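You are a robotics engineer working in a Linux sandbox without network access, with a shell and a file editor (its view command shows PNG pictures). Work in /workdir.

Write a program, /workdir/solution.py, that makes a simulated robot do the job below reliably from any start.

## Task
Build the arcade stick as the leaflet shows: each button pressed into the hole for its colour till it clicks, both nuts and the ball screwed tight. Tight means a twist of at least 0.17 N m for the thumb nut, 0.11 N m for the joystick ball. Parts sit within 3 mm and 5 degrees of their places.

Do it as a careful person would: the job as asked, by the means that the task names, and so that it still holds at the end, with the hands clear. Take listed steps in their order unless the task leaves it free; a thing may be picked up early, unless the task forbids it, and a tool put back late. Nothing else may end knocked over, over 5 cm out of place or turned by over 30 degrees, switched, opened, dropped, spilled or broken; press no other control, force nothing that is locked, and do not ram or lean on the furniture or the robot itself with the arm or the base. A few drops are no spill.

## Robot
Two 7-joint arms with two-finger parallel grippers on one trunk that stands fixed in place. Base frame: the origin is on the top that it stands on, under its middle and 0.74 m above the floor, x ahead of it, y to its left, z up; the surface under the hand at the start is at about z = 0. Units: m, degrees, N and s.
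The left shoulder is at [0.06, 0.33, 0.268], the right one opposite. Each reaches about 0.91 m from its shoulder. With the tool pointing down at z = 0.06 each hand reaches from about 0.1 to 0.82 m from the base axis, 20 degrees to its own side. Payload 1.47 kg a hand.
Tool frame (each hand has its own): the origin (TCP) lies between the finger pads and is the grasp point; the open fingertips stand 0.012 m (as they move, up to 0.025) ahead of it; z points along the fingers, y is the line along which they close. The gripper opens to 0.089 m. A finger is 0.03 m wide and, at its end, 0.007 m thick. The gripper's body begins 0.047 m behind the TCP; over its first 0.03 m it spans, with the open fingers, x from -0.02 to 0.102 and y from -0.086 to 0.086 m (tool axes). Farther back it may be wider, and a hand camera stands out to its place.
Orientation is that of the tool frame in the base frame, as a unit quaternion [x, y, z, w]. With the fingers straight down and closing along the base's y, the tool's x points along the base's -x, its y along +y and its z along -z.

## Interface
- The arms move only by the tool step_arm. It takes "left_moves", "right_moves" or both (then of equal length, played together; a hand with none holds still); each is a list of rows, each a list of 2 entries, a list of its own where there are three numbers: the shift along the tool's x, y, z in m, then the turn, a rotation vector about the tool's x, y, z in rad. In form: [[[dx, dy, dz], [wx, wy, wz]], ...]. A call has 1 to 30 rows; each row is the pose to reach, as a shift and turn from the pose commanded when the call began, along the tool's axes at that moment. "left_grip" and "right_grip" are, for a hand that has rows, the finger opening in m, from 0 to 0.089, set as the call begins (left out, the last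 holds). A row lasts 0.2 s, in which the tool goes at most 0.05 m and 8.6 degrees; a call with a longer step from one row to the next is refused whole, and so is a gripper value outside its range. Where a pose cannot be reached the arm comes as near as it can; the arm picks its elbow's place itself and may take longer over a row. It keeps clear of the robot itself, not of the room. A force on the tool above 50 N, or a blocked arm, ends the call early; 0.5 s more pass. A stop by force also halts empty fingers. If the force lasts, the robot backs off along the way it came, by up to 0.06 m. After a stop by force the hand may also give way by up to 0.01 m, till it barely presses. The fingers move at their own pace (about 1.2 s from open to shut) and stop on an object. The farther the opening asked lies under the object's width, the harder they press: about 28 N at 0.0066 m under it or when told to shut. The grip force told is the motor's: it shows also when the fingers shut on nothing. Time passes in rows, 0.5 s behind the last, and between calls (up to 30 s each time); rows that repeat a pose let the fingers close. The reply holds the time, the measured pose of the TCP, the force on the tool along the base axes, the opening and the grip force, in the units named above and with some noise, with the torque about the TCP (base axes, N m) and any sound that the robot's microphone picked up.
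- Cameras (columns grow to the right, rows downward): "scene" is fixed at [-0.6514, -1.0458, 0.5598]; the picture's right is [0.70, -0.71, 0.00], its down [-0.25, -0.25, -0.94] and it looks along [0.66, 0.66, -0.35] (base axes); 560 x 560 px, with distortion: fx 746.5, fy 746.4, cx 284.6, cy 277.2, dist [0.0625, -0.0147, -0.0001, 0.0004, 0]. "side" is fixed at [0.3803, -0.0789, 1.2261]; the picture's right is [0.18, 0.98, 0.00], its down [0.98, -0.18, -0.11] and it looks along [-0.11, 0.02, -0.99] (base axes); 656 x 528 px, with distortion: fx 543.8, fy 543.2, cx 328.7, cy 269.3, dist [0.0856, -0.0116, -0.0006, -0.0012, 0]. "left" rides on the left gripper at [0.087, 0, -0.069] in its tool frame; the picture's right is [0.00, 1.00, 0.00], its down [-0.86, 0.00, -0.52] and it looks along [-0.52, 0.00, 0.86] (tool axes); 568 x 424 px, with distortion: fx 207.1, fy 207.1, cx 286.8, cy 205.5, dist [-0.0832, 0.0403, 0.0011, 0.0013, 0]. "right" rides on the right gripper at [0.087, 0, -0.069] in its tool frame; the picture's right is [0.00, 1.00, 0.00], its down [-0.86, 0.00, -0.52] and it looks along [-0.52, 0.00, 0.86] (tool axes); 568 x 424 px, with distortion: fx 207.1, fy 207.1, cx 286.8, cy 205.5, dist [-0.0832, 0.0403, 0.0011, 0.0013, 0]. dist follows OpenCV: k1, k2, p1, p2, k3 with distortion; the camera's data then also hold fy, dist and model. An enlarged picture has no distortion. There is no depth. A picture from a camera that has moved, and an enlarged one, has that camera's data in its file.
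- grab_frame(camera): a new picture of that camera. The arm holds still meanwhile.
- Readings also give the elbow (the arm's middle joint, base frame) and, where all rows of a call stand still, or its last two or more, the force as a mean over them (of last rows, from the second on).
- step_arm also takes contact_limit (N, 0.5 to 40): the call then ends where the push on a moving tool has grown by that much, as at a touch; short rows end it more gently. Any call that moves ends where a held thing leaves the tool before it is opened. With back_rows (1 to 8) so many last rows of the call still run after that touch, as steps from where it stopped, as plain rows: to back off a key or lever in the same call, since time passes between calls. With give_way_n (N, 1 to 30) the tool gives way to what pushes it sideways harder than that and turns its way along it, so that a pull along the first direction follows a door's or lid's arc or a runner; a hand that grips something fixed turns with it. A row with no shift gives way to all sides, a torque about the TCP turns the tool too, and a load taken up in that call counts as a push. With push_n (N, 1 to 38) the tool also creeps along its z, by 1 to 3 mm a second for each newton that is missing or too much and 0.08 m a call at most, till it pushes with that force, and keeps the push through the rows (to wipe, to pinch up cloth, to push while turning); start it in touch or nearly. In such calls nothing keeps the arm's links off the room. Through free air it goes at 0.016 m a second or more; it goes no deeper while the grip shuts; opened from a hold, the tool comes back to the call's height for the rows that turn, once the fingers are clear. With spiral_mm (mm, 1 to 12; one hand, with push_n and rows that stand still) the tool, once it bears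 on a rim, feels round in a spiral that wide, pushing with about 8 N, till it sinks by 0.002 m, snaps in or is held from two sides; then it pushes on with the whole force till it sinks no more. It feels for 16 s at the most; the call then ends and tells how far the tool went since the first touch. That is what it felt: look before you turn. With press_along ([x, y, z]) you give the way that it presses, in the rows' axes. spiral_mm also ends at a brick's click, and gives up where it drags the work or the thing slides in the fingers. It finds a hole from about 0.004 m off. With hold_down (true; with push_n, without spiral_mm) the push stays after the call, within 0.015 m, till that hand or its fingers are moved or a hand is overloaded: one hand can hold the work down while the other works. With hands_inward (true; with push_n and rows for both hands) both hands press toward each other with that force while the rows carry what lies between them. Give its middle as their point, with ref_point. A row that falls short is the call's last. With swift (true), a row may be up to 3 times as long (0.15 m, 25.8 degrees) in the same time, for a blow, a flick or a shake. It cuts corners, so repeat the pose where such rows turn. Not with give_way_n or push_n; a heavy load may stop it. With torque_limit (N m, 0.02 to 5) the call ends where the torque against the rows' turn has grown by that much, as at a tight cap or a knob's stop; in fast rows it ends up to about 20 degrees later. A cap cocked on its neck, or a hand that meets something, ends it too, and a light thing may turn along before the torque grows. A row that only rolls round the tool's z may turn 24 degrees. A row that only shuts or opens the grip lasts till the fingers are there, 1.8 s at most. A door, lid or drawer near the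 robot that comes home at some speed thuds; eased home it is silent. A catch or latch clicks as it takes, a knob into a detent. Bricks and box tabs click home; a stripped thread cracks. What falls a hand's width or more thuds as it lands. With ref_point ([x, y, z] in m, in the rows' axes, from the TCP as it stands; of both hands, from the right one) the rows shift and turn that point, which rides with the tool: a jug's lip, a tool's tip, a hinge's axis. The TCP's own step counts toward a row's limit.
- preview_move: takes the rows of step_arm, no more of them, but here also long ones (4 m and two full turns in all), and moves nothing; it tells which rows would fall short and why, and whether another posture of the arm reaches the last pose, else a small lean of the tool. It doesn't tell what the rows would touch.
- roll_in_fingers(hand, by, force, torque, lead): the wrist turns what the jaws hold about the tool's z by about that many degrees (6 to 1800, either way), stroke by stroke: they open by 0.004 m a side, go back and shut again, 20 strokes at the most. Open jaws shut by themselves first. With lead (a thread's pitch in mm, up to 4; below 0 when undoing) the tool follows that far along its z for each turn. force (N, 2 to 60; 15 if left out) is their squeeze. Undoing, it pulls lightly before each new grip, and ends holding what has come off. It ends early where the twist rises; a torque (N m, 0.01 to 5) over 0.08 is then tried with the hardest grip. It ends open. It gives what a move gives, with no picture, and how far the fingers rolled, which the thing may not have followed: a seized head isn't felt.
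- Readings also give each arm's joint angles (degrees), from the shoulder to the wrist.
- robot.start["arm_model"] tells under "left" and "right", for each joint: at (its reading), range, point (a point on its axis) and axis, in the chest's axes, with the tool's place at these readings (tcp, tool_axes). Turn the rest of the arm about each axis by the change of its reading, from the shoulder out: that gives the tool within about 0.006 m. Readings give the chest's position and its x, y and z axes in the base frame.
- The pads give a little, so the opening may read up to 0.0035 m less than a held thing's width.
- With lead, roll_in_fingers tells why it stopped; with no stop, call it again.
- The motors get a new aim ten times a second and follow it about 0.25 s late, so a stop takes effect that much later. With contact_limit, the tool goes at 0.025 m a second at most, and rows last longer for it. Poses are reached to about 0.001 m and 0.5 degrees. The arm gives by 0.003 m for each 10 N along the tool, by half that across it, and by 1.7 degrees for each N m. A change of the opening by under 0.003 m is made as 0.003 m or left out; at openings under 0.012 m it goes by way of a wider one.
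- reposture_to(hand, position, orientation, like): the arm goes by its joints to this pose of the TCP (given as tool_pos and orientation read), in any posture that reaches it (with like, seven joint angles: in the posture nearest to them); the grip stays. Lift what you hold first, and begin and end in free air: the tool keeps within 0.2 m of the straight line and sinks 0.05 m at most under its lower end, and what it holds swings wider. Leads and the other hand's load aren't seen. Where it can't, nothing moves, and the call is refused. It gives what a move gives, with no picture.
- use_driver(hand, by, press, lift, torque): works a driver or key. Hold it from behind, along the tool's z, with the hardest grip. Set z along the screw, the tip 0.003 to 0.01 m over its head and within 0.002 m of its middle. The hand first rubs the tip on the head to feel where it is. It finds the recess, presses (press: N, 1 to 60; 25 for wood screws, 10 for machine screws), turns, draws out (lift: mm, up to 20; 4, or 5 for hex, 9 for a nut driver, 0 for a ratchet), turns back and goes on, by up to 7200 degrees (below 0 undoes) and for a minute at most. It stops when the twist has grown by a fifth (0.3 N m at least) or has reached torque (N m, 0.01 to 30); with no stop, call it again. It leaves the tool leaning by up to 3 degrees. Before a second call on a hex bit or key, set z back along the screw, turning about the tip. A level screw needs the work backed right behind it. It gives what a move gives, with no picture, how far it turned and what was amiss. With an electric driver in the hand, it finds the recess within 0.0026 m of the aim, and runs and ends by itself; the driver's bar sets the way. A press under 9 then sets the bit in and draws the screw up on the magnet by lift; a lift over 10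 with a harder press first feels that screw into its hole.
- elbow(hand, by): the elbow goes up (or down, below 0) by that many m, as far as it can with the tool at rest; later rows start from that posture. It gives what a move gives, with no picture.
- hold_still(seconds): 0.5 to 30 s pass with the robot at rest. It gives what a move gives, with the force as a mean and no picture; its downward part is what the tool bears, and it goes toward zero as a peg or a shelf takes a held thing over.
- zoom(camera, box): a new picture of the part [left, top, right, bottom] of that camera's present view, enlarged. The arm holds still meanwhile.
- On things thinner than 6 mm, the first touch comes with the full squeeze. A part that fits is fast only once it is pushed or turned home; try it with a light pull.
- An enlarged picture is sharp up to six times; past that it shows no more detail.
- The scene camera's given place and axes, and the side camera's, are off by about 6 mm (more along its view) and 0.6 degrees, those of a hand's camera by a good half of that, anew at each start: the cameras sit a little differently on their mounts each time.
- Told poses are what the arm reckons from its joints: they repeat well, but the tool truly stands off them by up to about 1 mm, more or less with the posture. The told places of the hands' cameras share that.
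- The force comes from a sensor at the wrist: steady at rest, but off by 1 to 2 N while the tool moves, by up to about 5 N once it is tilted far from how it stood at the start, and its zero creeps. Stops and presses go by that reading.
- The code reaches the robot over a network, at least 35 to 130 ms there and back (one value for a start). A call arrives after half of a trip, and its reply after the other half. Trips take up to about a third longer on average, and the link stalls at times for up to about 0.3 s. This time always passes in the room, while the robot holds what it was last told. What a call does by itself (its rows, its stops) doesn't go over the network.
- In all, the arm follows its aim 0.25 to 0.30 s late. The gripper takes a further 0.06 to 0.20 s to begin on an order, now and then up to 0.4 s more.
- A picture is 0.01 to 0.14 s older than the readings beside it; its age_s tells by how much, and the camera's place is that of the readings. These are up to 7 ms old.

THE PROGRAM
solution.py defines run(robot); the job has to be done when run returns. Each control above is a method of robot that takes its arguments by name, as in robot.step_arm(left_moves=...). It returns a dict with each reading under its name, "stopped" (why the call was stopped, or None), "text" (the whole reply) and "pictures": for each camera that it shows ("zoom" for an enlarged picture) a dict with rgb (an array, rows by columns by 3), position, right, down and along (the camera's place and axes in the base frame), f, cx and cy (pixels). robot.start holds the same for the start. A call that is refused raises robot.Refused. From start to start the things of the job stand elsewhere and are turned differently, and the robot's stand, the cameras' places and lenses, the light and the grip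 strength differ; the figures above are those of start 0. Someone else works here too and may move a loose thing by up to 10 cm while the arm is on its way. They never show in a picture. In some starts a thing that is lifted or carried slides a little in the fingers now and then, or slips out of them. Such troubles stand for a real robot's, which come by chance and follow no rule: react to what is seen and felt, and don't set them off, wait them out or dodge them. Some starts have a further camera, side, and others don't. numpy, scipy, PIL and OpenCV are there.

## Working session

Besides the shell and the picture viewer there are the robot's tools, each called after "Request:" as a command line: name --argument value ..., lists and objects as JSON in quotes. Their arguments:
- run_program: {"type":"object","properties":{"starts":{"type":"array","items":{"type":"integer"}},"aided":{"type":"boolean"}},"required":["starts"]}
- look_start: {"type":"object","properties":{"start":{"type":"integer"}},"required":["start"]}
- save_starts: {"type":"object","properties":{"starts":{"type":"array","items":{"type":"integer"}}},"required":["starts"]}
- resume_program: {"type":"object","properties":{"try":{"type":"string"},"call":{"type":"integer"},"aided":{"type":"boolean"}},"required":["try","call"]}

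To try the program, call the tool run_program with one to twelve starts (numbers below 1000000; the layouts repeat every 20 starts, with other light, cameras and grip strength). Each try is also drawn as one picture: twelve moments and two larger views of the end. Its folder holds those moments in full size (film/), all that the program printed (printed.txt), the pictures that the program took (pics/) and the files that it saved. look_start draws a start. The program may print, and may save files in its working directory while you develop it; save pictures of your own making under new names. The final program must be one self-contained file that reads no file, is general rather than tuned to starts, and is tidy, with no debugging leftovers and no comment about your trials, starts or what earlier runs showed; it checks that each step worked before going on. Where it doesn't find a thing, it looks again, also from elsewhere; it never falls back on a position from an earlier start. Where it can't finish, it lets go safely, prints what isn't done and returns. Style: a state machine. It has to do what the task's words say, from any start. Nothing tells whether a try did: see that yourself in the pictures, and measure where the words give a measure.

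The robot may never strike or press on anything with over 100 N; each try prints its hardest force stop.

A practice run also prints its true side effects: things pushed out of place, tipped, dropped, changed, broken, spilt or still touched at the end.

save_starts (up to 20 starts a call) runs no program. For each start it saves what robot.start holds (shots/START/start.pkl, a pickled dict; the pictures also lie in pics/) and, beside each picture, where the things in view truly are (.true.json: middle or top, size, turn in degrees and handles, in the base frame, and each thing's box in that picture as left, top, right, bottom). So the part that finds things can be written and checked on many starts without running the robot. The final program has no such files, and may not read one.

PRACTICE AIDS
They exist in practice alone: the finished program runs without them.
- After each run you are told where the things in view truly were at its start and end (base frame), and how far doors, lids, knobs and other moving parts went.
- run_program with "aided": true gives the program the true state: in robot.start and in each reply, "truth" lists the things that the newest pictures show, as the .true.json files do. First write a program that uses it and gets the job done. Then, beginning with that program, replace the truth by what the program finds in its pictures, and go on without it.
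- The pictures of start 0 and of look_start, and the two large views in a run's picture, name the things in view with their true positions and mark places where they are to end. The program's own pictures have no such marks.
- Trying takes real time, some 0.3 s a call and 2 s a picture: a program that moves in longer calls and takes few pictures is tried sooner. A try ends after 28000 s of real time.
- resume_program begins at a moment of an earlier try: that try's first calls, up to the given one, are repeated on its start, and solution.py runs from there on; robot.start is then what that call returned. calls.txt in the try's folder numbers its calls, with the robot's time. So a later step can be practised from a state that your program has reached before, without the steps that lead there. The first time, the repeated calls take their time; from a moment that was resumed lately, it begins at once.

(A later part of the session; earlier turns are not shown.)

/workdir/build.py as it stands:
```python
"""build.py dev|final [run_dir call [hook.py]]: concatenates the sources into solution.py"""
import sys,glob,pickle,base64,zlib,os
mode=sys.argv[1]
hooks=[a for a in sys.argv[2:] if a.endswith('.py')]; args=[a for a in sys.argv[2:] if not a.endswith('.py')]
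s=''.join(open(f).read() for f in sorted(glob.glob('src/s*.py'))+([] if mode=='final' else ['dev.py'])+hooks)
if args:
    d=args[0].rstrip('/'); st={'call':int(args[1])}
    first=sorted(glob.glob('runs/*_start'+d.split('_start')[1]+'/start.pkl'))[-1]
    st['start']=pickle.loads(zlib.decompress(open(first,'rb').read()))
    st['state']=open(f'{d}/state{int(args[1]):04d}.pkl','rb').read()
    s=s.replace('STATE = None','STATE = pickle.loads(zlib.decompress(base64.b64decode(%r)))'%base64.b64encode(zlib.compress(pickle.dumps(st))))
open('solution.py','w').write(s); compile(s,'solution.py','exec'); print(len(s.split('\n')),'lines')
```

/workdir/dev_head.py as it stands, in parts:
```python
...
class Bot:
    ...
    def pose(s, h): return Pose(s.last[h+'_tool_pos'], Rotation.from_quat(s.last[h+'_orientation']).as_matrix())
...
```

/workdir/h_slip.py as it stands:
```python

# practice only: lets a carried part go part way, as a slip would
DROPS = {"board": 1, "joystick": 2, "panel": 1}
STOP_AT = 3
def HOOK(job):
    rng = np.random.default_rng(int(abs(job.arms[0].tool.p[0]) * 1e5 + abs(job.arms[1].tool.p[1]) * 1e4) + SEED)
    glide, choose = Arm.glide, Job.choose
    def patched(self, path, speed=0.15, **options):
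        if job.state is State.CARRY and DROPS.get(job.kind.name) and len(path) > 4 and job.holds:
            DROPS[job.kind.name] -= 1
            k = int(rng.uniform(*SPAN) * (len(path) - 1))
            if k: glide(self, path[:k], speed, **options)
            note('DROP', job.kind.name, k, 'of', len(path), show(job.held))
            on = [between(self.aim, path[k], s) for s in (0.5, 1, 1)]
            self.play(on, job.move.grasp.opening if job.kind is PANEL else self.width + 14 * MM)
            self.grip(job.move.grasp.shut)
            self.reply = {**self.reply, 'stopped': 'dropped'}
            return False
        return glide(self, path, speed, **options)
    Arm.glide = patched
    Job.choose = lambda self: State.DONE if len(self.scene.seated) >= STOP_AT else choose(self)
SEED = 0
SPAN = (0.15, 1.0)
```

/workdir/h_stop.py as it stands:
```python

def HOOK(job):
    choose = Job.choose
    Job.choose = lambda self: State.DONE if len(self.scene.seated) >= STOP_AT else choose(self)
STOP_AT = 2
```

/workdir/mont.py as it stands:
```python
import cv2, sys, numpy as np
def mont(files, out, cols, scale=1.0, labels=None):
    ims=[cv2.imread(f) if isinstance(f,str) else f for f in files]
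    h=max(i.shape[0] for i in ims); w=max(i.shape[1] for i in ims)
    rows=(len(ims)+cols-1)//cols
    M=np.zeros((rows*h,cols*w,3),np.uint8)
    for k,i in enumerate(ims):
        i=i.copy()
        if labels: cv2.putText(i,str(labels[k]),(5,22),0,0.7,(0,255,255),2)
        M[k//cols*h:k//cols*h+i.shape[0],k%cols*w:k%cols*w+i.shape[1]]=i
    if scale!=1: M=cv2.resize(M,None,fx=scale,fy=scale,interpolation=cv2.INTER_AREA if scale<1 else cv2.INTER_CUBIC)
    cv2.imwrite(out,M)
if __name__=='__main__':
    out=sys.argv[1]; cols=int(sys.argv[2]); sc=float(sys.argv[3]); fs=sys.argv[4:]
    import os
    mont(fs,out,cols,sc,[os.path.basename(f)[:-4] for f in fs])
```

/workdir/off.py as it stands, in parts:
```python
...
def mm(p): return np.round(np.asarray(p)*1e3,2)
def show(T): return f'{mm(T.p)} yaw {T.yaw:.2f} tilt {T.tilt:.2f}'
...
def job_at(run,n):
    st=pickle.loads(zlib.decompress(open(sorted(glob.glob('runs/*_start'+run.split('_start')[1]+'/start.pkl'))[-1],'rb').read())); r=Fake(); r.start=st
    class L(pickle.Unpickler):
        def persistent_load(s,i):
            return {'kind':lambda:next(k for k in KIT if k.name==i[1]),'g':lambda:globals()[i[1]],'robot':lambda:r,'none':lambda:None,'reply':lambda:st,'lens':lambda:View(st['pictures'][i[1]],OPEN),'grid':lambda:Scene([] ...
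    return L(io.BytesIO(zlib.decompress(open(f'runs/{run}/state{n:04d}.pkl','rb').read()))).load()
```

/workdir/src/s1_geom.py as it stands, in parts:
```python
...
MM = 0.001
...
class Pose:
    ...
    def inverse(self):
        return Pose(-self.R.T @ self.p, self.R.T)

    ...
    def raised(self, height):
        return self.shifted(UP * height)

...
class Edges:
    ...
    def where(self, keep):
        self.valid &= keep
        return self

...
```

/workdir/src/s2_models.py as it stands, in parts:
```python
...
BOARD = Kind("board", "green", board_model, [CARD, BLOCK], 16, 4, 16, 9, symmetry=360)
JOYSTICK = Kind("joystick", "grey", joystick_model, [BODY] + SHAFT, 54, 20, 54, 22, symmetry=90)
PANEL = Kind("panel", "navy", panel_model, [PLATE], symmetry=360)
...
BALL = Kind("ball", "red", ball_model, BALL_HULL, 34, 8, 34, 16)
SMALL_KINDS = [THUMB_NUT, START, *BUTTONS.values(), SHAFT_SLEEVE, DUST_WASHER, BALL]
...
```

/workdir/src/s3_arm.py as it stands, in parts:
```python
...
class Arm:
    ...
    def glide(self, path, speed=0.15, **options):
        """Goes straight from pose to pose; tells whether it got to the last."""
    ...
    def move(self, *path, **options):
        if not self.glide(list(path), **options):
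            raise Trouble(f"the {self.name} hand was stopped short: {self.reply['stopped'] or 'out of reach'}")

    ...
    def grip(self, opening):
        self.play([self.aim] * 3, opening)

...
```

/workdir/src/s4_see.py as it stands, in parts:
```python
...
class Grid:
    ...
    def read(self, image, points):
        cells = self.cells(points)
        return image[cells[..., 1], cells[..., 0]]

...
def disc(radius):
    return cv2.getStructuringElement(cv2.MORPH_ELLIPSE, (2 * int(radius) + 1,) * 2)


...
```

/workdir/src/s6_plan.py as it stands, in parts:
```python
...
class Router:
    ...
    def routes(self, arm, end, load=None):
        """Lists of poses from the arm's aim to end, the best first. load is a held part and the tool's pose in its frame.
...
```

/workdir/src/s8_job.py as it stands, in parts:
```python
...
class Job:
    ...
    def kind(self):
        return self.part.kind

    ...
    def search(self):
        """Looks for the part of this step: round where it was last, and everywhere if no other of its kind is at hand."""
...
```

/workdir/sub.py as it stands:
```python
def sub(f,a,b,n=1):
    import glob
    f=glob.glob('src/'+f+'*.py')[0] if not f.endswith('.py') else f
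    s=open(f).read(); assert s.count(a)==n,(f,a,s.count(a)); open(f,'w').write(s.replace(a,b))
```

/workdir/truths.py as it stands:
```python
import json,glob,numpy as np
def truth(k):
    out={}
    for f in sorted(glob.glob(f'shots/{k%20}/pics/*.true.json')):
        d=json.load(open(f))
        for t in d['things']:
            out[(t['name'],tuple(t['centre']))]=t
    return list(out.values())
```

```bash
cd /workdir && cat off.py | head -70; grep -n -E "^(22[6-9]|23[0-1]) " runs/051_start147/calls.txt | cut -c1-300; head -3 runs/051_start147/calls.txt | cut -c1-300
```

```text
from scipy.optimize import least_squares
import json,glob,os,pickle,zlib,re,io
for f in sorted(glob.glob('src/s*.py')): exec(compile(open(f).read(),f,'exec'))
from mont import mont
from truths import truth
def bgr(rgb): return np.clip(rgb,0,255).astype(np.uint8)[...,::-1].copy()
def draw(view,pose,groups,reach=1e-3,blockers=(),s=2):
    im=cv2.resize(bgr(view.rgb),None,fx=s,fy=s,interpolation=cv2.INTER_CUBIC)
    m=match_edges(view,pose,groups,reach,blockers)
    for p,q,f in zip(view.project(pose(m.points)),m.pixels,m.found):
        cv2.circle(im,tuple(np.int32(((p+.5)*s-.5)*16)),20,(0,255,255),-1,cv2.LINE_AA,4)
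        if f: cv2.circle(im,tuple(np.int32(((q+.5)*s-.5)*16)),14,(255,0,255),-1,cv2.LINE_AA,4)
    return im
def dfit(view,kind,pose,reach=1e-3,blockers=(),s=1):
    model=kind.model if isinstance(kind,Kind) else kind
    return draw(view,pose,model(pose.inverse()(view.pose.p)),reach,blockers,s)
C20={k:Pose(*v) for k,v in pickle.load(open('my/cases20.pkl','rb')).items()}
_s=pickle.load(open('shots/5/start.pkl','rb')); _chest=Pose(_s['chest position'],np.array(_s['chest axes']).T)
ch={h:Chain(_s['arm_model'][h],_chest) for h in('left','right')}
_P={}
def rpic(run,n):
    if run not in _P: _P[run]=pickle.load(open(f'runs/{run}/pics.pkl','rb'))
    p=dict(_P[run][n]); f=glob.glob(f'runs/{run}/p{n:04d}.*')[0]; p['rgb']=cv2.imread(f)[...,::-1].copy(); return p
def cal(run):
    c,p=pickle.load(open(f'runs/{run}/cal.pkl','rb')); return {h:c[h][0] for h in c},{h:c[h][1] for h in c},Pose(*p)
def cview(run,n):
    M,G,_=cal(run); p=rpic(run,n); return View(p,p['width'],M[p['hand']],G[p['hand']])
def mm(p): return np.round(np.asarray(p)*1e3,2)
def show(T): return f'{mm(T.p)} yaw {T.yaw:.2f} tilt {T.tilt:.2f}'
np.set_printoptions(suppress=True,linewidth=170)
def dims(make,p0,views,pose,free=(1,1,.3),reach=(3,2,1.2,.8),prior=3.):
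    """fit shape parameters p (mm) and the place; make(p) -> model"""
    x=np.r_[p0,0,0,0].astype(float); n=len(p0); x0=x.copy()
    for r in reach:
        P=pose.shifted(x[n:]*MM); eyes=[P.inverse()(v.pose.p) for v in views]
        ms=[match_edges(v,P,make(x[:n])(e),r*MM) for v,e in zip(views,eyes)]
        def err(y):
            Q=pose.shifted(y[n:]*MM); out=[]
            for v,e,m in zip(views,eyes,ms):
                pts=np.concatenate([g.points for g in make(y[:n])(e)])
                if len(pts)<=m.index.max(): return np.full(N,1e3)
                out.append((np.sum((v.project(Q(pts[m.index]))-m.pixels)*m.normals,1)/m.scale*1e3)[m.found]/.1)
            return np.concatenate(out+[(y[:n]-x0[:n])/prior,y[n:]/np.array(free)/3])
        N=sum(m.found.sum() for m in ms)+len(x)
        x=least_squares(err,x,loss='soft_l1',diff_step=None).x
    return x[:n].round(2),pose.shifted(x[n:]*MM),np.median(np.abs(err(x)))*.1
class Fake:
    class Refused(Exception): pass
def job_at(run,n):
    st=pickle.loads(zlib.decompress(open(sorted(glob.glob('runs/*_start'+run.split('_start')[1]+'/start.pkl'))[-1],'rb').read())); r=Fake(); r.start=st
    class L(pickle.Unpickler):
        def persistent_load(s,i):
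            return {'kind':lambda:next(k for k in KIT if k.name==i[1]),'g':lambda:globals()[i[1]],'robot':lambda:r,'none':lambda:None,'reply':lambda:st,'lens':lambda:View(st['pictures'][i[1]],OPEN),'grid':lambda:Scene([]).grid}[i[0]]()
    return L(io.BytesIO(zlib.decompress(open(f'runs/{run}/state{n:04d}.pkl','rb').read()))).load()
226:226 301.3 s zoom
227:227 301.8 s preview_move
228:228 306.6 s step_arm
229:229 310.9 s step_arm
230:230 311.9 s step_arm
231:231 312.0 s grab_frame
1 2.1 s step_arm
2 3.3 s step_arm
3 7.1 s reposture_to
```

View /workdir/runs/051_start147/film.png

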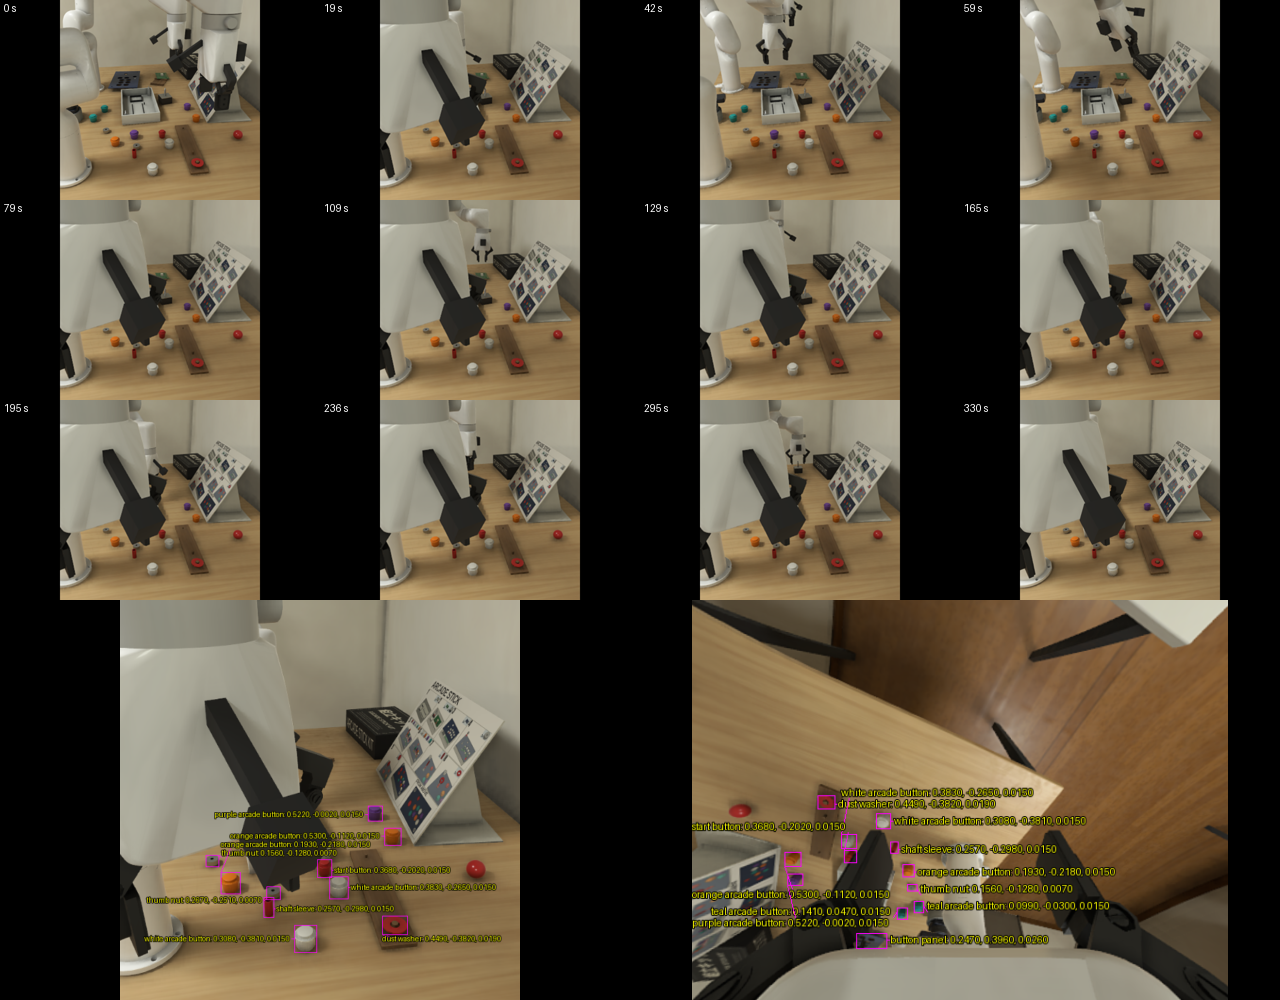

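```bash
cd /workdir && cat > t12.py <<'E'
exec(open('off.py').read())
job = job_at('051_start147', 226)
arm = job.arm
arm.reply = {**arm.reply, 'left_width': 0.054, 'left_tool_pos': list(arm.aim.p), 'left_orientation': Rotation.from_matrix(arm.aim.R).as_quat()}
print(show(job.scene.case), [(p.kind.name, mm(p.pose.p)) for p in job.scene.loose if p.kind in (JOYSTICK, PANEL, BOARD)])
tgt = job.target @ job.grip
for path in job.pilot.router.routes(arm, tgt.raised(14*MM), (job.part, job.grip)):
    print(len(path))
    for p in path: print('  ', mm(p.p), 'foot', mm((p @ job.grip.inverse()).p[2]))
    break
E
python3 t12.py
```

```text
[298.96  49.27   0.4 ] yaw -90.32 tilt 0.00 [('panel', array([246.45, 395.88,  29.1 ]))]
36
   [470.29 558.9   46.63] foot 5.31
   [454.   544.    46.63] foot 5.31
   [438.   528.    46.62] foot 5.3
   [422.   512.    46.61] foot 5.29
   [406.  496.   46.6] foot 5.28
   [398.   480.    46.59] foot 5.27
   [393.2  468.8   75.54] foot 34.23
   [378.   468.    76.39] foot 35.07
   [362.   468.    76.54] foot 35.22
   [346.   468.    76.54] foot 35.22
   [330.   468.    76.54] foot 35.22
   [314.   468.    76.53] foot 35.21
   [298.   468.    76.52] foot 35.2
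   [282.   463.2   76.51] foot 35.2
   [271.6 448.   76.5] foot 35.19
   [270.   432.    76.49] foot 35.18
   [270.   416.    76.48] foot 35.17
   [270.   400.    76.47] foot 35.16
   [270.   384.    76.46] foot 35.15
   [270.   368.    76.46] foot 35.14
   [270.   352.    76.45] foot 35.13
   [266.8  336.    76.44] foot 35.12
   [264.4  320.    76.43] foot 35.11
   [264.4  304.    76.42] foot 35.1
   [278.   288.    76.41] foot 35.09
   [289.2 272.   76.4] foot 35.08
   [290.   256.    76.38] foot 35.07
   [290.   240.    92.74] foot 51.43
   [290.   224.    92.75] foot 51.43
   [290.   208.    92.75] foot 51.44
   [290.   192.    92.75] foot 51.44
   [290.   176.    92.74] foot 51.43
   [290.   160.    92.72] foot 51.41
   [290.91 147.73  92.71] foot 51.4
   [291.27 135.24  92.71] foot 51.4
   [291.27 135.24  63.71] foot 22.4
```

```bash
cd /workdir && cat > t13.py <<'E'
import re, glob
rows = []
for f in sorted(glob.glob('runs/0[345]*/log.txt')):
    state = None
    for l in open(f):
        if l.startswith('== '): state = l.split()[1]; first = True
        m = re.search(r'fit measure_grip (.*?) \[.*tilt (\S+) moved \[(.*?)\] sup (\S+)', l)
        if m and first:
            first = False
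            v = [float(x) for x in m[3].split()]
            if state == 'ALIGN' and float(m[4]) > 0.5 and max(map(abs, v)) > 1.5: rows.append((f[5:17], state, m[1], m[2], v, m[4]))
for r in rows: print(*r)
E
python3 t13.py | tail -70
```

```text
034_start85/ ALIGN teal button 0.2 [-1.2, 0.6, 1.8] 0.70
034_start86/ ALIGN thumb nut 0.0 [-0.8, -1.1, -2.7] 0.96
034_start88/ ALIGN joystick 3.4 [-1.9, -1.3, -1.4] 0.78
039_start103 ALIGN board 1.6 [-0.5, -0.9, -2.4] 0.87
039_start110 ALIGN ball 0.2 [-2.9, 0.2, 2.5] 0.96
041_start91/ ALIGN thumb nut 0.1 [2.8, 0.0, 0.3] 0.92
041_start91/ ALIGN thumb nut 0.1 [1.8, -0.1, 0.4] 0.90
045_start111 ALIGN white button 0.1 [-2.8, -0.7, 3.0] 0.76
049_start121 ALIGN teal button 0.2 [-1.0, 0.2, 2.2] 0.65
049_start125 ALIGN teal button 0.1 [-1.8, -0.2, 2.3] 0.63
049_start126 ALIGN joystick 0.5 [-0.8, -0.1, -3.5] 0.72
049_start131 ALIGN ball 0.1 [-2.2, 0.6, 1.0] 0.93
051_start147 ALIGN joystick 4.8 [2.8, -0.1, -5.1] 0.59
051_start147 ALIGN joystick 3.8 [-2.9, 0.3, -1.2] 0.81
```

```bash
cd /workdir && python3 - <<'E'
from sub import sub
sub('s6','''        A held part stays low and off holes and other parts, so that it comes to no harm if it falls."""''','''        A held part stays low and off holes and other parts, so that it comes to no harm if it falls. A large one
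        has more room under it, as it can sag a long way in the fingers."""''')
sub('s6','''        tops = cv2.dilate(np.where(tops > 0.3, 0.07, tops), disc(3)) + 5 * MM
''','''        margin = (5 if part is None or part.kind in SMALL_KINDS else 14) * MM
        tops = cv2.dilate(np.where(tops > 0.3, 0.07, tops), disc(3)) + margin
''')
E
grep -n "== " runs/050_start142/log.txt | tail -12 | cut -c1-200; ls runs/050_start142/state02*.pkl | tr '\n' ' '; sed -i 's/STOP_AT = 2/STOP_AT = 3/' h_stop.py; python3 build.py dev runs/050_start142 212 h_stop.py
```

```text
257:== LOCATE after #183 
264:== PICK after #187 
267:== RECOVER after #188 
269:== SEARCH after #189 
277:== CHOOSE after #195 
278:== APPROACH after #195 joystick left cost 8.5 seats False stance 0/0 from [296.1 333.6  14. ] yaw 90.3 tilt 11.8 to [490. 320.   0.] yaw -89.8 tilt 0.0
282:== LOCATE after #198 
289:== PICK after #202 
295:== CARRY after #206 
302:== RECOVER after #210 foot [   1.2 -122.1   54.4]
305:== SEARCH after #212 
525:== STOP after #431 
runs/050_start142/state0202.pkl runs/050_start142/state0206.pkl runs/050_start142/state0210.pkl runs/050_start142/state0212.pkl 2581 lines
```

Request:
resume_program --try "runs/050_start142" --call 212 --aided true

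```text
start 142: the program ran to its end; ended at 429 s after 113 calls; force stops 0; side effects: none; picture: runs/052_start142/film.png
truly, at the start (base frame, m): circuit board middle [0.48, 0.474, 0.019], turned -164.0 degrees; joystick unit middle [0.514, 0.356, 0.039], turned -65.0 degrees; button panel middle [0.219, 0.598, 0.026], turned -81.0 degrees; shaft sleeve middle [0.523, 0.031, 0.015], turned -67.0 degrees; dust washer middle [0.45, -0.153, 0.019], turned -91.0 degrees; thumb nut middle [0.382, -0.137, 0.007], turned 82.0 degrees; thumb nut middle [0.525, 0.197, 0.007], turned 8.0 degrees; orange arcade button middle [0.245, -0.046, 0.015], turned -171.0 degrees; teal arcade button middle [0.133, -0.158, 0.015], turned -66.0 degrees; white arcade button middle [0.216, 0.051, 0.015], turned 109.0 degrees; purple arcade button middle [0.518, 0.076, 0.015], turned -173.0 degrees; teal arcade button middle [0.259, -0.151, 0.015], turned -5.0 degrees; purple arcade button middle [0.545, -0.206, 0.015], turned 169.0 degrees; orange arcade button middle [0.428, 0.166, 0.015], turned -21.0 degrees; white arcade button middle [0.358, -0.061, 0.015], turned -116.0 degrees; start button middle [0.389, 0.054, 0.015], turned -179.0 degrees
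truly, at the end (base frame, m): circuit board middle [0.299, 0.209, 0.018], turned -90.0 degrees; joystick unit middle [0.292, 0.335, 0.047], turned 90.0 degrees; button panel middle [0.3, 0.25, 0.048], turned -90.0 degrees; shaft sleeve middle [0.523, 0.031, 0.015], turned -67.0 degrees; dust washer middle [0.45, -0.153, 0.019], turned -91.0 degrees; thumb nut middle [0.382, -0.137, 0.007], turned 82.0 degrees; thumb nut middle [0.525, 0.197, 0.007], turned 8.0 degrees; orange arcade button middle [0.245, -0.046, 0.015], turned -171.0 degrees; teal arcade button middle [0.133, -0.158, 0.015], turned -66.0 degrees; white arcade button middle [0.216, 0.051, 0.015], turned 109.0 degrees; purple arcade button middle [0.518, 0.076, 0.015], turned -173.0 degrees; teal arcade button middle [0.259, -0.151, 0.015], turned -5.0 degrees; purple arcade button middle [0.545, -0.206, 0.015], turned 169.0 degrees; orange arcade button middle [0.428, 0.166, 0.015], turned -21.0 degrees; white arcade button middle [0.358, -0.061, 0.015], turned -116.0 degrees; start button middle [0.389, 0.054, 0.015], turned -179.0 degrees
calls 325 time 429s cpu 32s hues ['orange', 'teal', 'grey', 'purple', 'teal', 'purple', 'orange', 'grey']
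```

```bash
cd /workdir && grep -E "^==|^!!|add|refused|REFUSED|stopped" runs/052_start142/log.txt | cut -c1-190 | head -60
```

```text
== SEARCH after #212 
>>  add joystick [359.1 333.   31.3] yaw 174.5 tilt 65.4
== CHOOSE after #225 
== APPROACH after #225 joystick left cost 9.7 seats False stance 0/0 from [359.1 333.   31.3] yaw 174.5 tilt 65.4 to [450. 720.   0.] yaw 0.2 tilt 0.0
== LOCATE after #229 
== PICK after #233 
== CARRY after #237 
== SET_DOWN after #241 
#242 334s step l lim=4 p 436.7,720.7,62.1 q -73,27,11,126,99,49,29 F 0,-1,-0 w 9.0/28 stopped in row 2 (left hand): TOUCH
== SEARCH after #244 
>>  add joystick [452.6 719.7   0.1] yaw -0.9 tilt 0.0
== CHOOSE after #249 
== APPROACH after #249 joystick left cost 0.2 seats True stance 0/0 from [452.6 719.7   0.1] yaw -90.9 tilt 0.0 to [292.1 335.8   8.1] yaw -89.8 tilt 0.0
== LOCATE after #255 
== PICK after #260 
== CARRY after #264 
== ALIGN after #267 
== INSERT after #271 
#272 374s step l lim=5 p 292.4,335.8,50.2 q -14,-27,17,176,15,31,78 F -1,-1,1 w 54.1/28 stopped in row 2 (left hand): TOUCH
== CHECK after #272 foot [-0.1 -0.   0. ]
== CHOOSE after #275 
== APPROACH after #275 panel left cost 3.8 seats True stance -60/0 from [220.7 598.2  27.6] yaw -80.8 tilt 0.0 to [300.5 250.8  50.3] yaw -90.1 tilt 0.0
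== LOCATE after #291 
== PICK after #297 
== CARRY after #301 
== ALIGN after #304 
== LOWER after #314 
#322 426s step l lim=4 p 297.6,224.6,67.4 q 64,21,-44,131,13,81,170 F 1,-0,1 w 53.1/27 stopped in row 2 (left hand): TOUCH
== CHECK after #322 foot [0.4 0.2 0.2]
```

```bash
cd /workdir && for r in 049_start129 049_start125; do grep -E "^== " runs/$r/log.txt | tail -14 | cut -c1-170; done
```

```text
== LOWER after #850 
== CHECK after #858 foot [ 0.8 -0.5  1.3]
== CHOOSE after #861 
== APPROACH after #861 ball right cost 0.5 seats True stance 0/0 from [ 591.4 -542.1   -3.5] yaw 75.0 tilt 0.0 to [ 285.8 -167.    78.4] yaw -61.7 tilt 0.0
== LOCATE after #867 
== PICK after #873 
== CARRY after #877 
== ALIGN after #881 
== INSERT after #885 
== THREAD after #886 foot [-0.2  0.   3.6]
== TIGHTEN after #891 foot [ 0.6 -2.   3.7]
== CHECK after #930 foot [-1.1 -0.8  0.7]
== CHOOSE after #933 
== STOP after #933 
== SEARCH after #905 
== FIND_BORE after #911 
== CHOOSE after #923 
== APPROACH after #923 ball left cost 0.2 seats True stance 0/0 from [429.1 -79.9  -0.9] yaw 105.0 tilt 0.0 to [238.5 -17.8  78.2] yaw -165.8 tilt 0.0
== LOCATE after #930 
== PICK after #934 
== CARRY after #938 
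== ALIGN after #941 
== INSERT after #945 
== THREAD after #946 foot [0.1 0.8 3.5]
== TIGHTEN after #951 foot [0.7 0.3 3.4]
== CHECK after #990 foot [ 0.6 -0.4 -1.1]
== CHOOSE after #993 
== STOP after #993 
```

```bash
cd /workdir && cat > mkhook.py <<'E'
import sys,re
s=open('h_slip.py').read()
drops,stop,seed,span=sys.argv[1:5]
s=re.sub(r'DROPS = .*',f'DROPS = {drops}',s,1); s=re.sub(r'STOP_AT = .*',f'STOP_AT = {stop}',s,1); s=re.sub(r'\nSEED = .*',f'\nSEED = {seed}',s,1); s=re.sub(r'\nSPAN = .*',f'\nSPAN = {span}',s,1)
open('h_now.py','w').write(s)
E
python3 mkhook.py '{"ball":2}' 99 0 '(0.2,0.6)' && python3 build.py dev runs/049_start129 877 h_now.py
```

```text
2599 lines/workdir/mkhook.py:4: DeprecationWarning: 'count' is passed as positional argument
  s=re.sub(r'DROPS = .*',f'DROPS = {drops}',s,1); s=re.sub(r'STOP_AT = .*',f'STOP_AT = {stop}',s,1); s=re.sub(r'\nSEED = .*',f'\nSEED = {seed}',s,1); s=re.sub(r'\nSPAN = .*',f'\nSPAN = {span}',s,1)
```

Request:
resume_program --try "runs/049_start129" --call 877

```text
start 129: the program ran to its end; ended at 1548 s after 106 calls; force stops 0; side effects: none; picture: runs/053_start129/film.png
truly, at the start (base frame, m): circuit board middle [0.503, 0.007, 0.019], turned 26.0 degrees; joystick unit middle [0.439, -0.192, 0.039], turned 86.0 degrees; button panel middle [0.232, 0.09, 0.026], turned -110.0 degrees; shaft sleeve middle [0.375, -0.697, 0.015], turned 13.0 degrees; dust washer middle [0.431, -0.59, 0.019], turned -96.0 degrees; thumb nut middle [0.351, -0.427, 0.007], turned 147.0 degrees; thumb nut middle [0.336, -0.527, 0.007], turned 140.0 degrees; orange arcade button middle [0.143, -0.425, 0.015], turned -104.0 degrees; teal arcade button middle [0.158, -0.108, 0.015], turned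 -177.0 degrees; white arcade button middle [0.081, -0.516, 0.015], turned 47.0 degrees; purple arcade button middle [0.228, -0.437, 0.015], turned 85.0 degrees; teal arcade button middle [0.033, -0.436, 0.015], turned 81.0 degrees; purple arcade button middle [0.135, -0.251, 0.015], turned 162.0 degrees; orange arcade button middle [0.529, -0.585, 0.015], turned 39.0 degrees; white arcade button middle [0.442, -0.692, 0.015], turned -110.0 degrees; start button middle [0.425, -0.272, 0.015], turned -11.0 degrees
truly, at the end (base frame, m): circuit board middle [0.288, -0.292, 0.018], turned -92.0 degrees; joystick unit middle [0.283, -0.167, 0.047], turned 179.0 degrees; button panel middle [0.29, -0.253, 0.048], turned -92.0 degrees; shaft sleeve middle [0.283, -0.168, 0.06], turned 103.0 degrees; dust washer middle [0.283, -0.167, 0.051], turned -24.0 degrees; thumb nut middle [0.223, -0.372, 0.057], turned -122.0 degrees; thumb nut middle [0.355, -0.133, 0.057], turned -76.0 degrees; orange arcade button middle [0.268, -0.313, 0.046], turned 60.0 degrees; teal arcade button middle [0.309, -0.276, 0.046], turned 122.0 degrees; white arcade button middle [0.26, -0.351, 0.046], turned 165.0 degrees; purple arcade button middle [0.3, -0.352, 0.046], turned 99.0 degrees; teal arcade button middle [0.255, -0.237, 0.046], turned 169.0 degrees; purple arcade button middle [0.269, -0.275, 0.046], turned 116.0 degrees; orange arcade button middle [0.295, -0.238, 0.046], turned 83.0 degrees; white arcade button middle [0.308, -0.314, 0.046], turned -6.0 degrees; start button middle [0.343, -0.219, 0.046], turned 32.0 degrees
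CARRY: the right hand was stopped short: dropped
CARRY: the right hand was stopped short: dropped
The arcade stick is built.
calls 983 time 1548s cpu 11s hues ['orange', 'teal', 'grey', 'purple', 'teal', 'purple', 'orange', 'grey']
```

```bash
cd /workdir && grep -E "^==|^!!|add|DROP|refused|REFUSED|twist|fit (find_bore|check)" runs/053_start129/log.txt | cut -c1-190 | head -60; ls runs | tail -4
```

```text
== CARRY after #877 
>> DROP ball 9 of 46 [ 468.7 -662.     4.8] yaw 88.2 tilt 0.2
!! TROUBLE carry the right hand was stopped short: dropped
== RECOVER after #881 foot [518.  -88.7 -73.3]
== CARRY after #882 
>> DROP ball 5 of 11 [ 517.  -616.7    5.2] yaw 83.4 tilt 0.1
!! TROUBLE carry the right hand was stopped short: dropped
== RECOVER after #886 foot [-69.5  21.8   4.9]
== CARRY after #887 
== SET_DOWN after #889 
== SEARCH after #892 
>>  add ball [ 573.3 -553.2   -0.8] yaw 0.0 tilt 0.0
== FIND_BORE after #897 
>>  fit find_bore ball [ 573.1 -553.3   -1.3] yaw 0.0 tilt 0.0 moved [-0.2 -0.1 -0.5] sup 0.98 n 47
>>  fit find_bore ball [ 575.1 -554.5   -2.8] yaw 0.0 tilt 0.0 moved [ 2.  -1.2 -1.5] sup 0.96 n 46
>>  fit find_bore ball [ 575.5 -551.8   -2.5] yaw 0.0 tilt 0.0 moved [0.4 2.6 0.2] sup 0.92 n 44
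== CHOOSE after #909 
== APPROACH after #909 ball right cost 2.1 seats True stance 0/0 from [ 575.5 -551.8   -2.5] yaw 105.0 tilt 0.0 to [ 285.8 -167.    78.4] yaw -91.7 tilt 0.0
== LOCATE after #915 
== PICK after #920 
== CARRY after #924 
== ALIGN after #928 
== INSERT after #932 
== THREAD after #933 foot [-0.2 -0.2  4. ]
== TIGHTEN after #938 foot [ 0.7 -1.1  4.4]
#977 1540s roll r by=160 torque=0.17 lead=1 p 284.7,-167.0,110.7 q 17,-29,21,164,14,45,37 F 0,-0,1 w 51.2/0 fingers rolled: 112.0 strokes: 3 stopped: the twist at the wrist rose to the torqu
== CHECK after #977 foot [ 0.1 -1.3  0.2]
>>  fit check ball [ 284.2 -167.3   78.7] yaw -91.7 tilt 0.0 moved [ 0.4 -1.5  0.6] sup 0.90 n 43
== CHOOSE after #980 
== STOP after #980 
050_start153
051_start147
052_start142
053_start129
```

```bash
cd /workdir && python3 - <<'E'
s=open('h_slip.py').read()
s=s.replace("            self.grip(job.move.grasp.shut)\n","            if job.kind is BALL: glide(self, [self.aim.raised(0.04)])\n            self.grip(job.move.grasp.shut)\n")
open('h_slip.py','w').write(s)
s=open('mkhook.py').read().replace(",s,1)",",s,count=1)"); open('mkhook.py','w').write(s)
E
python3 mkhook.py '{"ball":1}' 99 0 '(0.9,0.91)' && python3 build.py dev runs/049_start129 877 h_now.py
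```

```text
2600 lines
```

Request:
resume_program --try "runs/049_start129" --call 877

```text
start 129: the program ran to its end; ended at 2160 s after 457 calls; force stops 0; side effects: none; picture: runs/054_start129/film.png
truly, at the start (base frame, m): circuit board middle [0.503, 0.007, 0.019], turned 26.0 degrees; joystick unit middle [0.439, -0.192, 0.039], turned 86.0 degrees; button panel middle [0.232, 0.09, 0.026], turned -110.0 degrees; shaft sleeve middle [0.375, -0.697, 0.015], turned 13.0 degrees; dust washer middle [0.431, -0.59, 0.019], turned -96.0 degrees; thumb nut middle [0.351, -0.427, 0.007], turned 147.0 degrees; thumb nut middle [0.336, -0.527, 0.007], turned 140.0 degrees; orange arcade button middle [0.143, -0.425, 0.015], turned -104.0 degrees; teal arcade button middle [0.158, -0.108, 0.015], turned -177.0 degrees; white arcade button middle [0.081, -0.516, 0.015], turned 47.0 degrees; purple arcade button middle [0.228, -0.437, 0.015], turned 85.0 degrees; teal arcade button middle [0.033, -0.436, 0.015], turned 81.0 degrees; purple arcade button middle [0.135, -0.251, 0.015], turned 162.0 degrees; orange arcade button middle [0.529, -0.585, 0.015], turned 39.0 degrees; white arcade button middle [0.442, -0.692, 0.015], turned -110.0 degrees; start button middle [0.425, -0.272, 0.015], turned -11.0 degrees
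truly, at the end (base frame, m): circuit board middle [0.288, -0.292, 0.018], turned -92.0 degrees; joystick unit middle [0.285, -0.168, 0.047], turned 178.0 degrees; button panel middle [0.29, -0.252, 0.048], turned -92.0 degrees; shaft sleeve middle [0.285, -0.168, 0.06], turned 104.0 degrees; dust washer middle [0.285, -0.167, 0.051], turned -26.0 degrees; thumb nut middle [0.223, -0.372, 0.057], turned -122.0 degrees; thumb nut middle [0.356, -0.133, 0.057], turned -76.0 degrees; orange arcade button middle [0.268, -0.313, 0.046], turned 59.0 degrees; teal arcade button middle [0.309, -0.276, 0.046], turned 122.0 degrees; white arcade button middle [0.261, -0.35, 0.046], turned 165.0 degrees; purple arcade button middle [0.301, -0.352, 0.046], turned 99.0 degrees; teal arcade button middle [0.256, -0.236, 0.046], turned 169.0 degrees; purple arcade button middle [0.269, -0.275, 0.046], turned 115.0 degrees; orange arcade button middle [0.296, -0.238, 0.046], turned 82.0 degrees; white arcade button middle [0.308, -0.314, 0.046], turned -7.0 degrees; start button middle [0.343, -0.219, 0.046], turned 32.0 degrees
CARRY: the right hand was stopped short: dropped
INSERT: the ball stands 9.8 mm over its seat
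INSERT: the ball stands 9.4 mm over its seat
INSERT: the ball stands 9.1 mm over its seat
INSERT: the ball stands 9.5 mm over its seat
THREAD: the ball is not on its thread
APPROACH: the left arm finds no way to its place
APPROACH: the left arm finds no way to its place
INSERT: the ball stands 9.0 mm over its seat
INSERT: the ball stands 8.6 mm over its seat
INSERT: the ball stands 9.1 mm over its seat
INSERT: the ball stands 8.9 mm over its seat
INSERT: the ball stands 9.1 mm over its seat
INSERT: the ball stands 7.3 mm over its seat
INSERT: the ball stands 9.0 mm over its seat
Not done: ball
calls 1334 time 2160s cpu 75s hues ['orange', 'teal', 'grey', 'purple', 'teal', 'purple', 'orange', 'grey']
```

```bash
cd /workdir && grep -E "^==|^!!|add|DROP|refused|REFUSED|twist|fit (find_bore|check|centre)" runs/054_start129/log.txt | cut -c1-190 | head -120
```

```text
== CARRY after #877 
>> DROP ball 40 of 46 [ 286.2 -247.4   64.2] yaw -96.3 tilt 0.0
!! TROUBLE carry the right hand was stopped short: dropped
== RECOVER after #883 foot [ 57.1 -30.4  25.9]
== SEARCH after #885 
>>  add ball [ 277.3 -250.5   55.5] yaw 0.0 tilt 0.0
== FIND_BORE after #891 
>>  fit find_bore ball [ 277.5 -250.4   55.6] yaw 0.0 tilt 0.0 moved [0.2 0.1 0.1] sup 1.00 n 48
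>>  fit find_bore ball [ 277.4 -249.2   56.6] yaw 0.0 tilt 0.0 moved [-0.1  1.2  1. ] sup 0.92 n 44
>>  fit find_bore ball [ 276.7 -250.5   56.5] yaw 0.0 tilt 0.0 moved [-0.8 -1.2 -0. ] sup 0.90 n 43
== CHOOSE after #897 
== APPROACH after #897 ball right cost 0.5 seats True stance 0/0 from [ 276.7 -250.5   56.5] yaw -165.0 tilt 0.0 to [ 285.8 -167.    78.4] yaw -61.7 tilt 0.0
== LOCATE after #901 
== PICK after #905 
== CARRY after #909 
== ALIGN after #911 
== INSERT after #915 
!! TROUBLE insert the ball stands 9.8 mm over its seat
== RECOVER after #918 foot [0.5 2.  9.8]
== ALIGN after #919 
== INSERT after #923 
!! TROUBLE insert the ball stands 9.4 mm over its seat
== RECOVER after #926 foot [ 2.3 -1.7  9.4]
== ALIGN after #927 
== INSERT after #931 
!! TROUBLE insert the ball stands 9.1 mm over its seat
== RECOVER after #934 foot [-1.7 -6.4  9.1]
== CARRY after #935 
== SET_DOWN after #937 
== SEARCH after #940 
>>  add ball [ 466.8 -250.7   -0.6] yaw 0.0 tilt 0.0
== FIND_BORE after #946 
>>  fit find_bore ball [ 467.  -250.6   -0.3] yaw 0.0 tilt 0.0 moved [0.2 0.1 0.3] sup 0.96 n 46
>>  fit find_bore ball [ 469.6 -250.5   -1.6] yaw 0.0 tilt 0.0 moved [ 2.6  0.  -1.3] sup 0.92 n 44
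>>  fit find_bore ball [ 468.2 -248.    -1.1] yaw 0.0 tilt 0.0 moved [-1.5  2.6  0.6] sup 1.00 n 48
== CHOOSE after #952 
== APPROACH after #952 ball right cost 17.1 seats False stance 0/0 from [ 468.2 -248.    30.9] yaw 90.0 tilt 180.0 to [338.3  -9.1  17.3] yaw 73.5 tilt 90.0
== LOCATE after #956 
== PICK after #961 
== CARRY after #965 
== SET_DOWN after #969 
== SEARCH after #972 
>>  add ball [353.9 -18.1   0.1] yaw 0.0 tilt 0.0
== FIND_BORE after #980 
>>  fit find_bore ball [354.3 -18.1   0.6] yaw 0.0 tilt 0.0 moved [0.4 0.  0.5] sup 0.96 n 46
== CHOOSE after #982 
== APPROACH after #982 ball left cost 16.6 seats False stance 0/0 from [360.1 -20.2  31.4] yaw -36.6 tilt 157.5 to [434.6 235.3  17.3] yaw -106.6 tilt 90.0
== LOCATE after #987 
== PICK after #991 
== CARRY after #995 
== SET_DOWN after #998 
== SEARCH after #1001 
>>  add ball [426.9 220.1  -0.1] yaw 0.0 tilt 0.0
== FIND_BORE after #1007 
>>  fit find_bore ball [427.2 220.1   0.3] yaw 0.0 tilt 0.0 moved [ 0.4 -0.1  0.4] sup 0.92 n 44
>>  fit find_bore ball [428.5 220.   -0.3] yaw 0.0 tilt 0.0 moved [ 1.3 -0.1 -0.6] sup 0.92 n 44
>>  fit find_bore ball [428.3 221.7  -1. ] yaw 0.0 tilt 0.0 moved [-0.3  1.7 -0.7] sup 0.98 n 47
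== CHOOSE after #1013 
== APPROACH after #1013 ball left cost 0.1 seats True stance 0/0 from [428.3 221.7  -1. ] yaw 165.0 tilt 0.0 to [ 285.8 -166.7   78.6] yaw -166.7 tilt 0.0
== LOCATE after #1017 
== PICK after #1021 
== CARRY after #1025 
== ALIGN after #1028 
== INSERT after #1032 
!! TROUBLE insert the ball stands 9.5 mm over its seat
== RECOVER after #1035 foot [1.6 2.  9.5]
== ALIGN after #1036 
== INSERT after #1040 
== THREAD after #1043 foot [13.6 -3.5  4. ]
>>  fit centre_on ball [ 271.2 -167.3   84.9] yaw -167.4 tilt 0.0 moved [0. 0. 0.] sup 0.00 n 0
!! TROUBLE thread the ball is not on its thread
== RECOVER after #1052 
== SEARCH after #1054 
>>  add ball [-34.1 -86.3   1.3] yaw 0.0 tilt 0.0
== FIND_BORE after #1078 
#1080 reposture_to right REFUSED it found no way there; nothing moved
>>  fit find_bore ball [-32.9 -86.7  -3.6] yaw 0.0 tilt 0.0 moved [ 1.2 -0.4 -4.9] sup 1.00 n 48
#1083 reposture_to right REFUSED it found no way there; nothing moved
== CHOOSE after #1083 
== APPROACH after #1083 ball left cost 0.9 seats True stance 0/0 from [-32.9 -86.7  -3.6] yaw 75.0 tilt 0.0 to [ 286.  -167.2   78.5] yaw -167.4 tilt 0.0
#1086 reposture_to left REFUSED it found no way there; nothing moved
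#1087 reposture_to left REFUSED it found no way there; nothing moved
#1088 reposture_to left REFUSED it found no way there; nothing moved
!! TROUBLE approach the left arm finds no way to its place
== RECOVER after #1088 
== CHOOSE after #1089 
== APPROACH after #1089 ball left cost 2.2 seats True stance 0/0 from [-32.9 -86.7  -3.6] yaw 105.0 tilt 0.0 to [ 286.  -167.2   78.5] yaw -167.4 tilt 0.0
#1090 reposture_to left REFUSED it found no way there; nothing moved
#1091 reposture_to left REFUSED it found no way there; nothing moved
#1092 reposture_to left REFUSED it found no way there; nothing moved
!! TROUBLE approach the left arm finds no way to its place
== RECOVER after #1092 
== CHOOSE after #1093 
== APPROACH after #1093 ball right cost 3.4 seats True stance 0/0 from [-32.9 -86.7  -3.6] yaw 60.0 tilt 0.0 to [ 286.  -167.2   78.5] yaw -92.4 tilt 0.0
== LOCATE after #1098 
== PICK after #1102 
== CARRY after #1106 
== ALIGN after #1109 
== INSERT after #1113 
!! TROUBLE insert the ball stands 9.0 mm over its seat
== RECOVER after #1116 foot [1.1 1.1 9. ]
== ALIGN after #1117 
== INSERT after #1121 
!! TROUBLE insert the ball stands 8.6 mm over its seat
== RECOVER after #1124 foot [ 3.4 -3.   8.6]
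== ALIGN after #1125 
== INSERT after #1129 
!! TROUBLE insert the ball stands 9.1 mm over its seat
== RECOVER after #1132 foot [ 2.3 -2.8  9.1]
== CARRY after #1133 
== SET_DOWN after #1136 
== SEARCH after #1139 
>>  add ball [ 110.2 -101.1    0.4] yaw 0.0 tilt 0.0
== FIND_BORE after #1145 
>>  fit find_bore ball [ 110.2 -101.1    0.3] yaw 0.0 tilt 0.0 moved [ 0. -0. -0.] sup 0.90 n 43
== CHOOSE after #1147 
== APPROACH after #1147 ball right cost 16.3 seats False stance 0/0 from [116.7 -95.3  29.7] yaw 24.1 tilt 146.9 to [358.7  -8.7  17.3] yaw -45.0 tilt 90.0
== LOCATE after #1151 
== PICK after #1155 
== CARRY after #1159 
```

```bash
cd /workdir && cat > t14.py <<'E'
import re, glob, collections
C = collections.Counter()
for f in sorted(glob.glob('runs/0[34]*/log.txt')):
    kind = None; L = open(f).read().split('\n')
    for i, l in enumerate(L):
        m = re.match(r'== APPROACH after #\d+ (.*?) (left|right) ', l)
        if m: kind = m[1].split()[-1]
        if l.startswith('== INSERT'):
            j = next((k for k in range(i + 1, len(L)) if L[k].startswith('== ')), len(L) - 1)
            sp = any('spiral' in x for x in L[i:j])
            C[kind, sp] += 1
            if sp: print(f[5:17], kind, L[j][:70])
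print(sorted(C.items(), key=str))
E
python3 t14.py
```

```text
033_start81/ washer == RECOVER after #971 foot [ 0.7  0.1 12.7]
034_start85/ nut == THREAD after #342 foot [ 0.4 -2.2  5. ]
034_start88/ nut == RECOVER after #226 foot [-3.8  0.4  7.2]
034_start88/ nut == RECOVER after #273 foot [-2.4  1.   8.3]
034_start88/ nut == THREAD after #281 foot [ 4.1 -0.9  4.5]
034_start88/ nut == RECOVER after #334 foot [-2.5 -0.5  6.8]
034_start88/ nut == RECOVER after #366 foot [-3.3  0.9  7.8]
034_start89/ nut == THREAD after #216 foot [-2.7 -6.   3.6]
034_start89/ nut == THREAD after #289 foot [ 0.7 -1.6  4.8]
034_start89/ button == PRESS after #504 foot [1.3 0.1 0.1]
034_start89/ button == PRESS after #645 foot [ 0.4 -0.1  0.4]
039_start103 nut == THREAD after #222 foot [-0.   0.3  5.8]
039_start103 washer == RECOVER after #868 foot [-1.6  0.6 20.3]
039_start103 washer == RECOVER after #974 foot [-0.9 -2.2 20.8]
039_start105 button == PRESS after #628 foot [ 1.2 -0.1  0. ]
039_start105 sleeve == CHECK after #804 foot [-0.7  2.1  0.8]
039_start105 washer == CHECK after #835 foot [0.6 0.7 1.6]
039_start108 washer == RECOVER after #831 foot [-0.4 -1.1 20.9]
039_start108 washer == RECOVER after #843 foot [-5.   0.3  9.2]
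039_start108 washer == RECOVER after #855 foot [-2.8 -1.  23.7]
039_start91/ nut == THREAD after #213 foot [-1.  -0.9  4. ]
039_start97/ nut == THREAD after #261 foot [ 2.1 -2.9  4.1]
039_start97/ button == PRESS after #568 foot [1.5 1.3 0.8]
039_start97/ button == PRESS after #667 foot [ 1.6  0.6 -0. ]
039_start97/ sleeve == CHECK after #797 foot [ 0.9 -0.2 -0.7]
039_start97/ washer == CHECK after #831 foot [-1.3 -3.2  1.9]
039_start97/ ball == THREAD after #863 foot [ 0.9 -0.4  3.8]
041_start91/ nut == THREAD after #717 foot [0.4 0.9 4.9]
041_start91/ nut == THREAD after #726 foot [2.  0.5 5.4]
041_start91/ nut == THREAD after #735 foot [2.4 0.1 5. ]
041_start91/ nut == THREAD after #815 foot [0.1 0.4 5.5]
045_start111 button == PRESS after #724 foot [-1.1  0.2  3.3]
045_start111 sleeve == CHECK after #1202 foot [ 0.1 -0.8  0.2]
045_start111 washer == CHECK after #1234 foot [2.  0.  1.2]
049_start121 nut == THREAD after #218 foot [-0.3 -0.1  4.7]
049_start125 nut == THREAD after #308 foot [0.4 0.3 4.4]
049_start126 button == PRESS after #570 foot [0.8 0.8 0.3]
049_start129 nut == THREAD after #310 foot [-0.6  0.3  5.1]
049_start131 ball == THREAD after #886 foot [ 0.9 -2.9  3.2]
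[(('ball', False), 12), (('ball', True), 2), (('board', False), 20), (('button', False), 133), (('button', True), 7), (('joystick', False), 25), (('nut', False), 30), (('nut', True), 18), (('panel', False), 8), (('sleeve', False), 12), (('sleeve', True), 3), (('washer', False), 4), (('washer', True), 9)]
```

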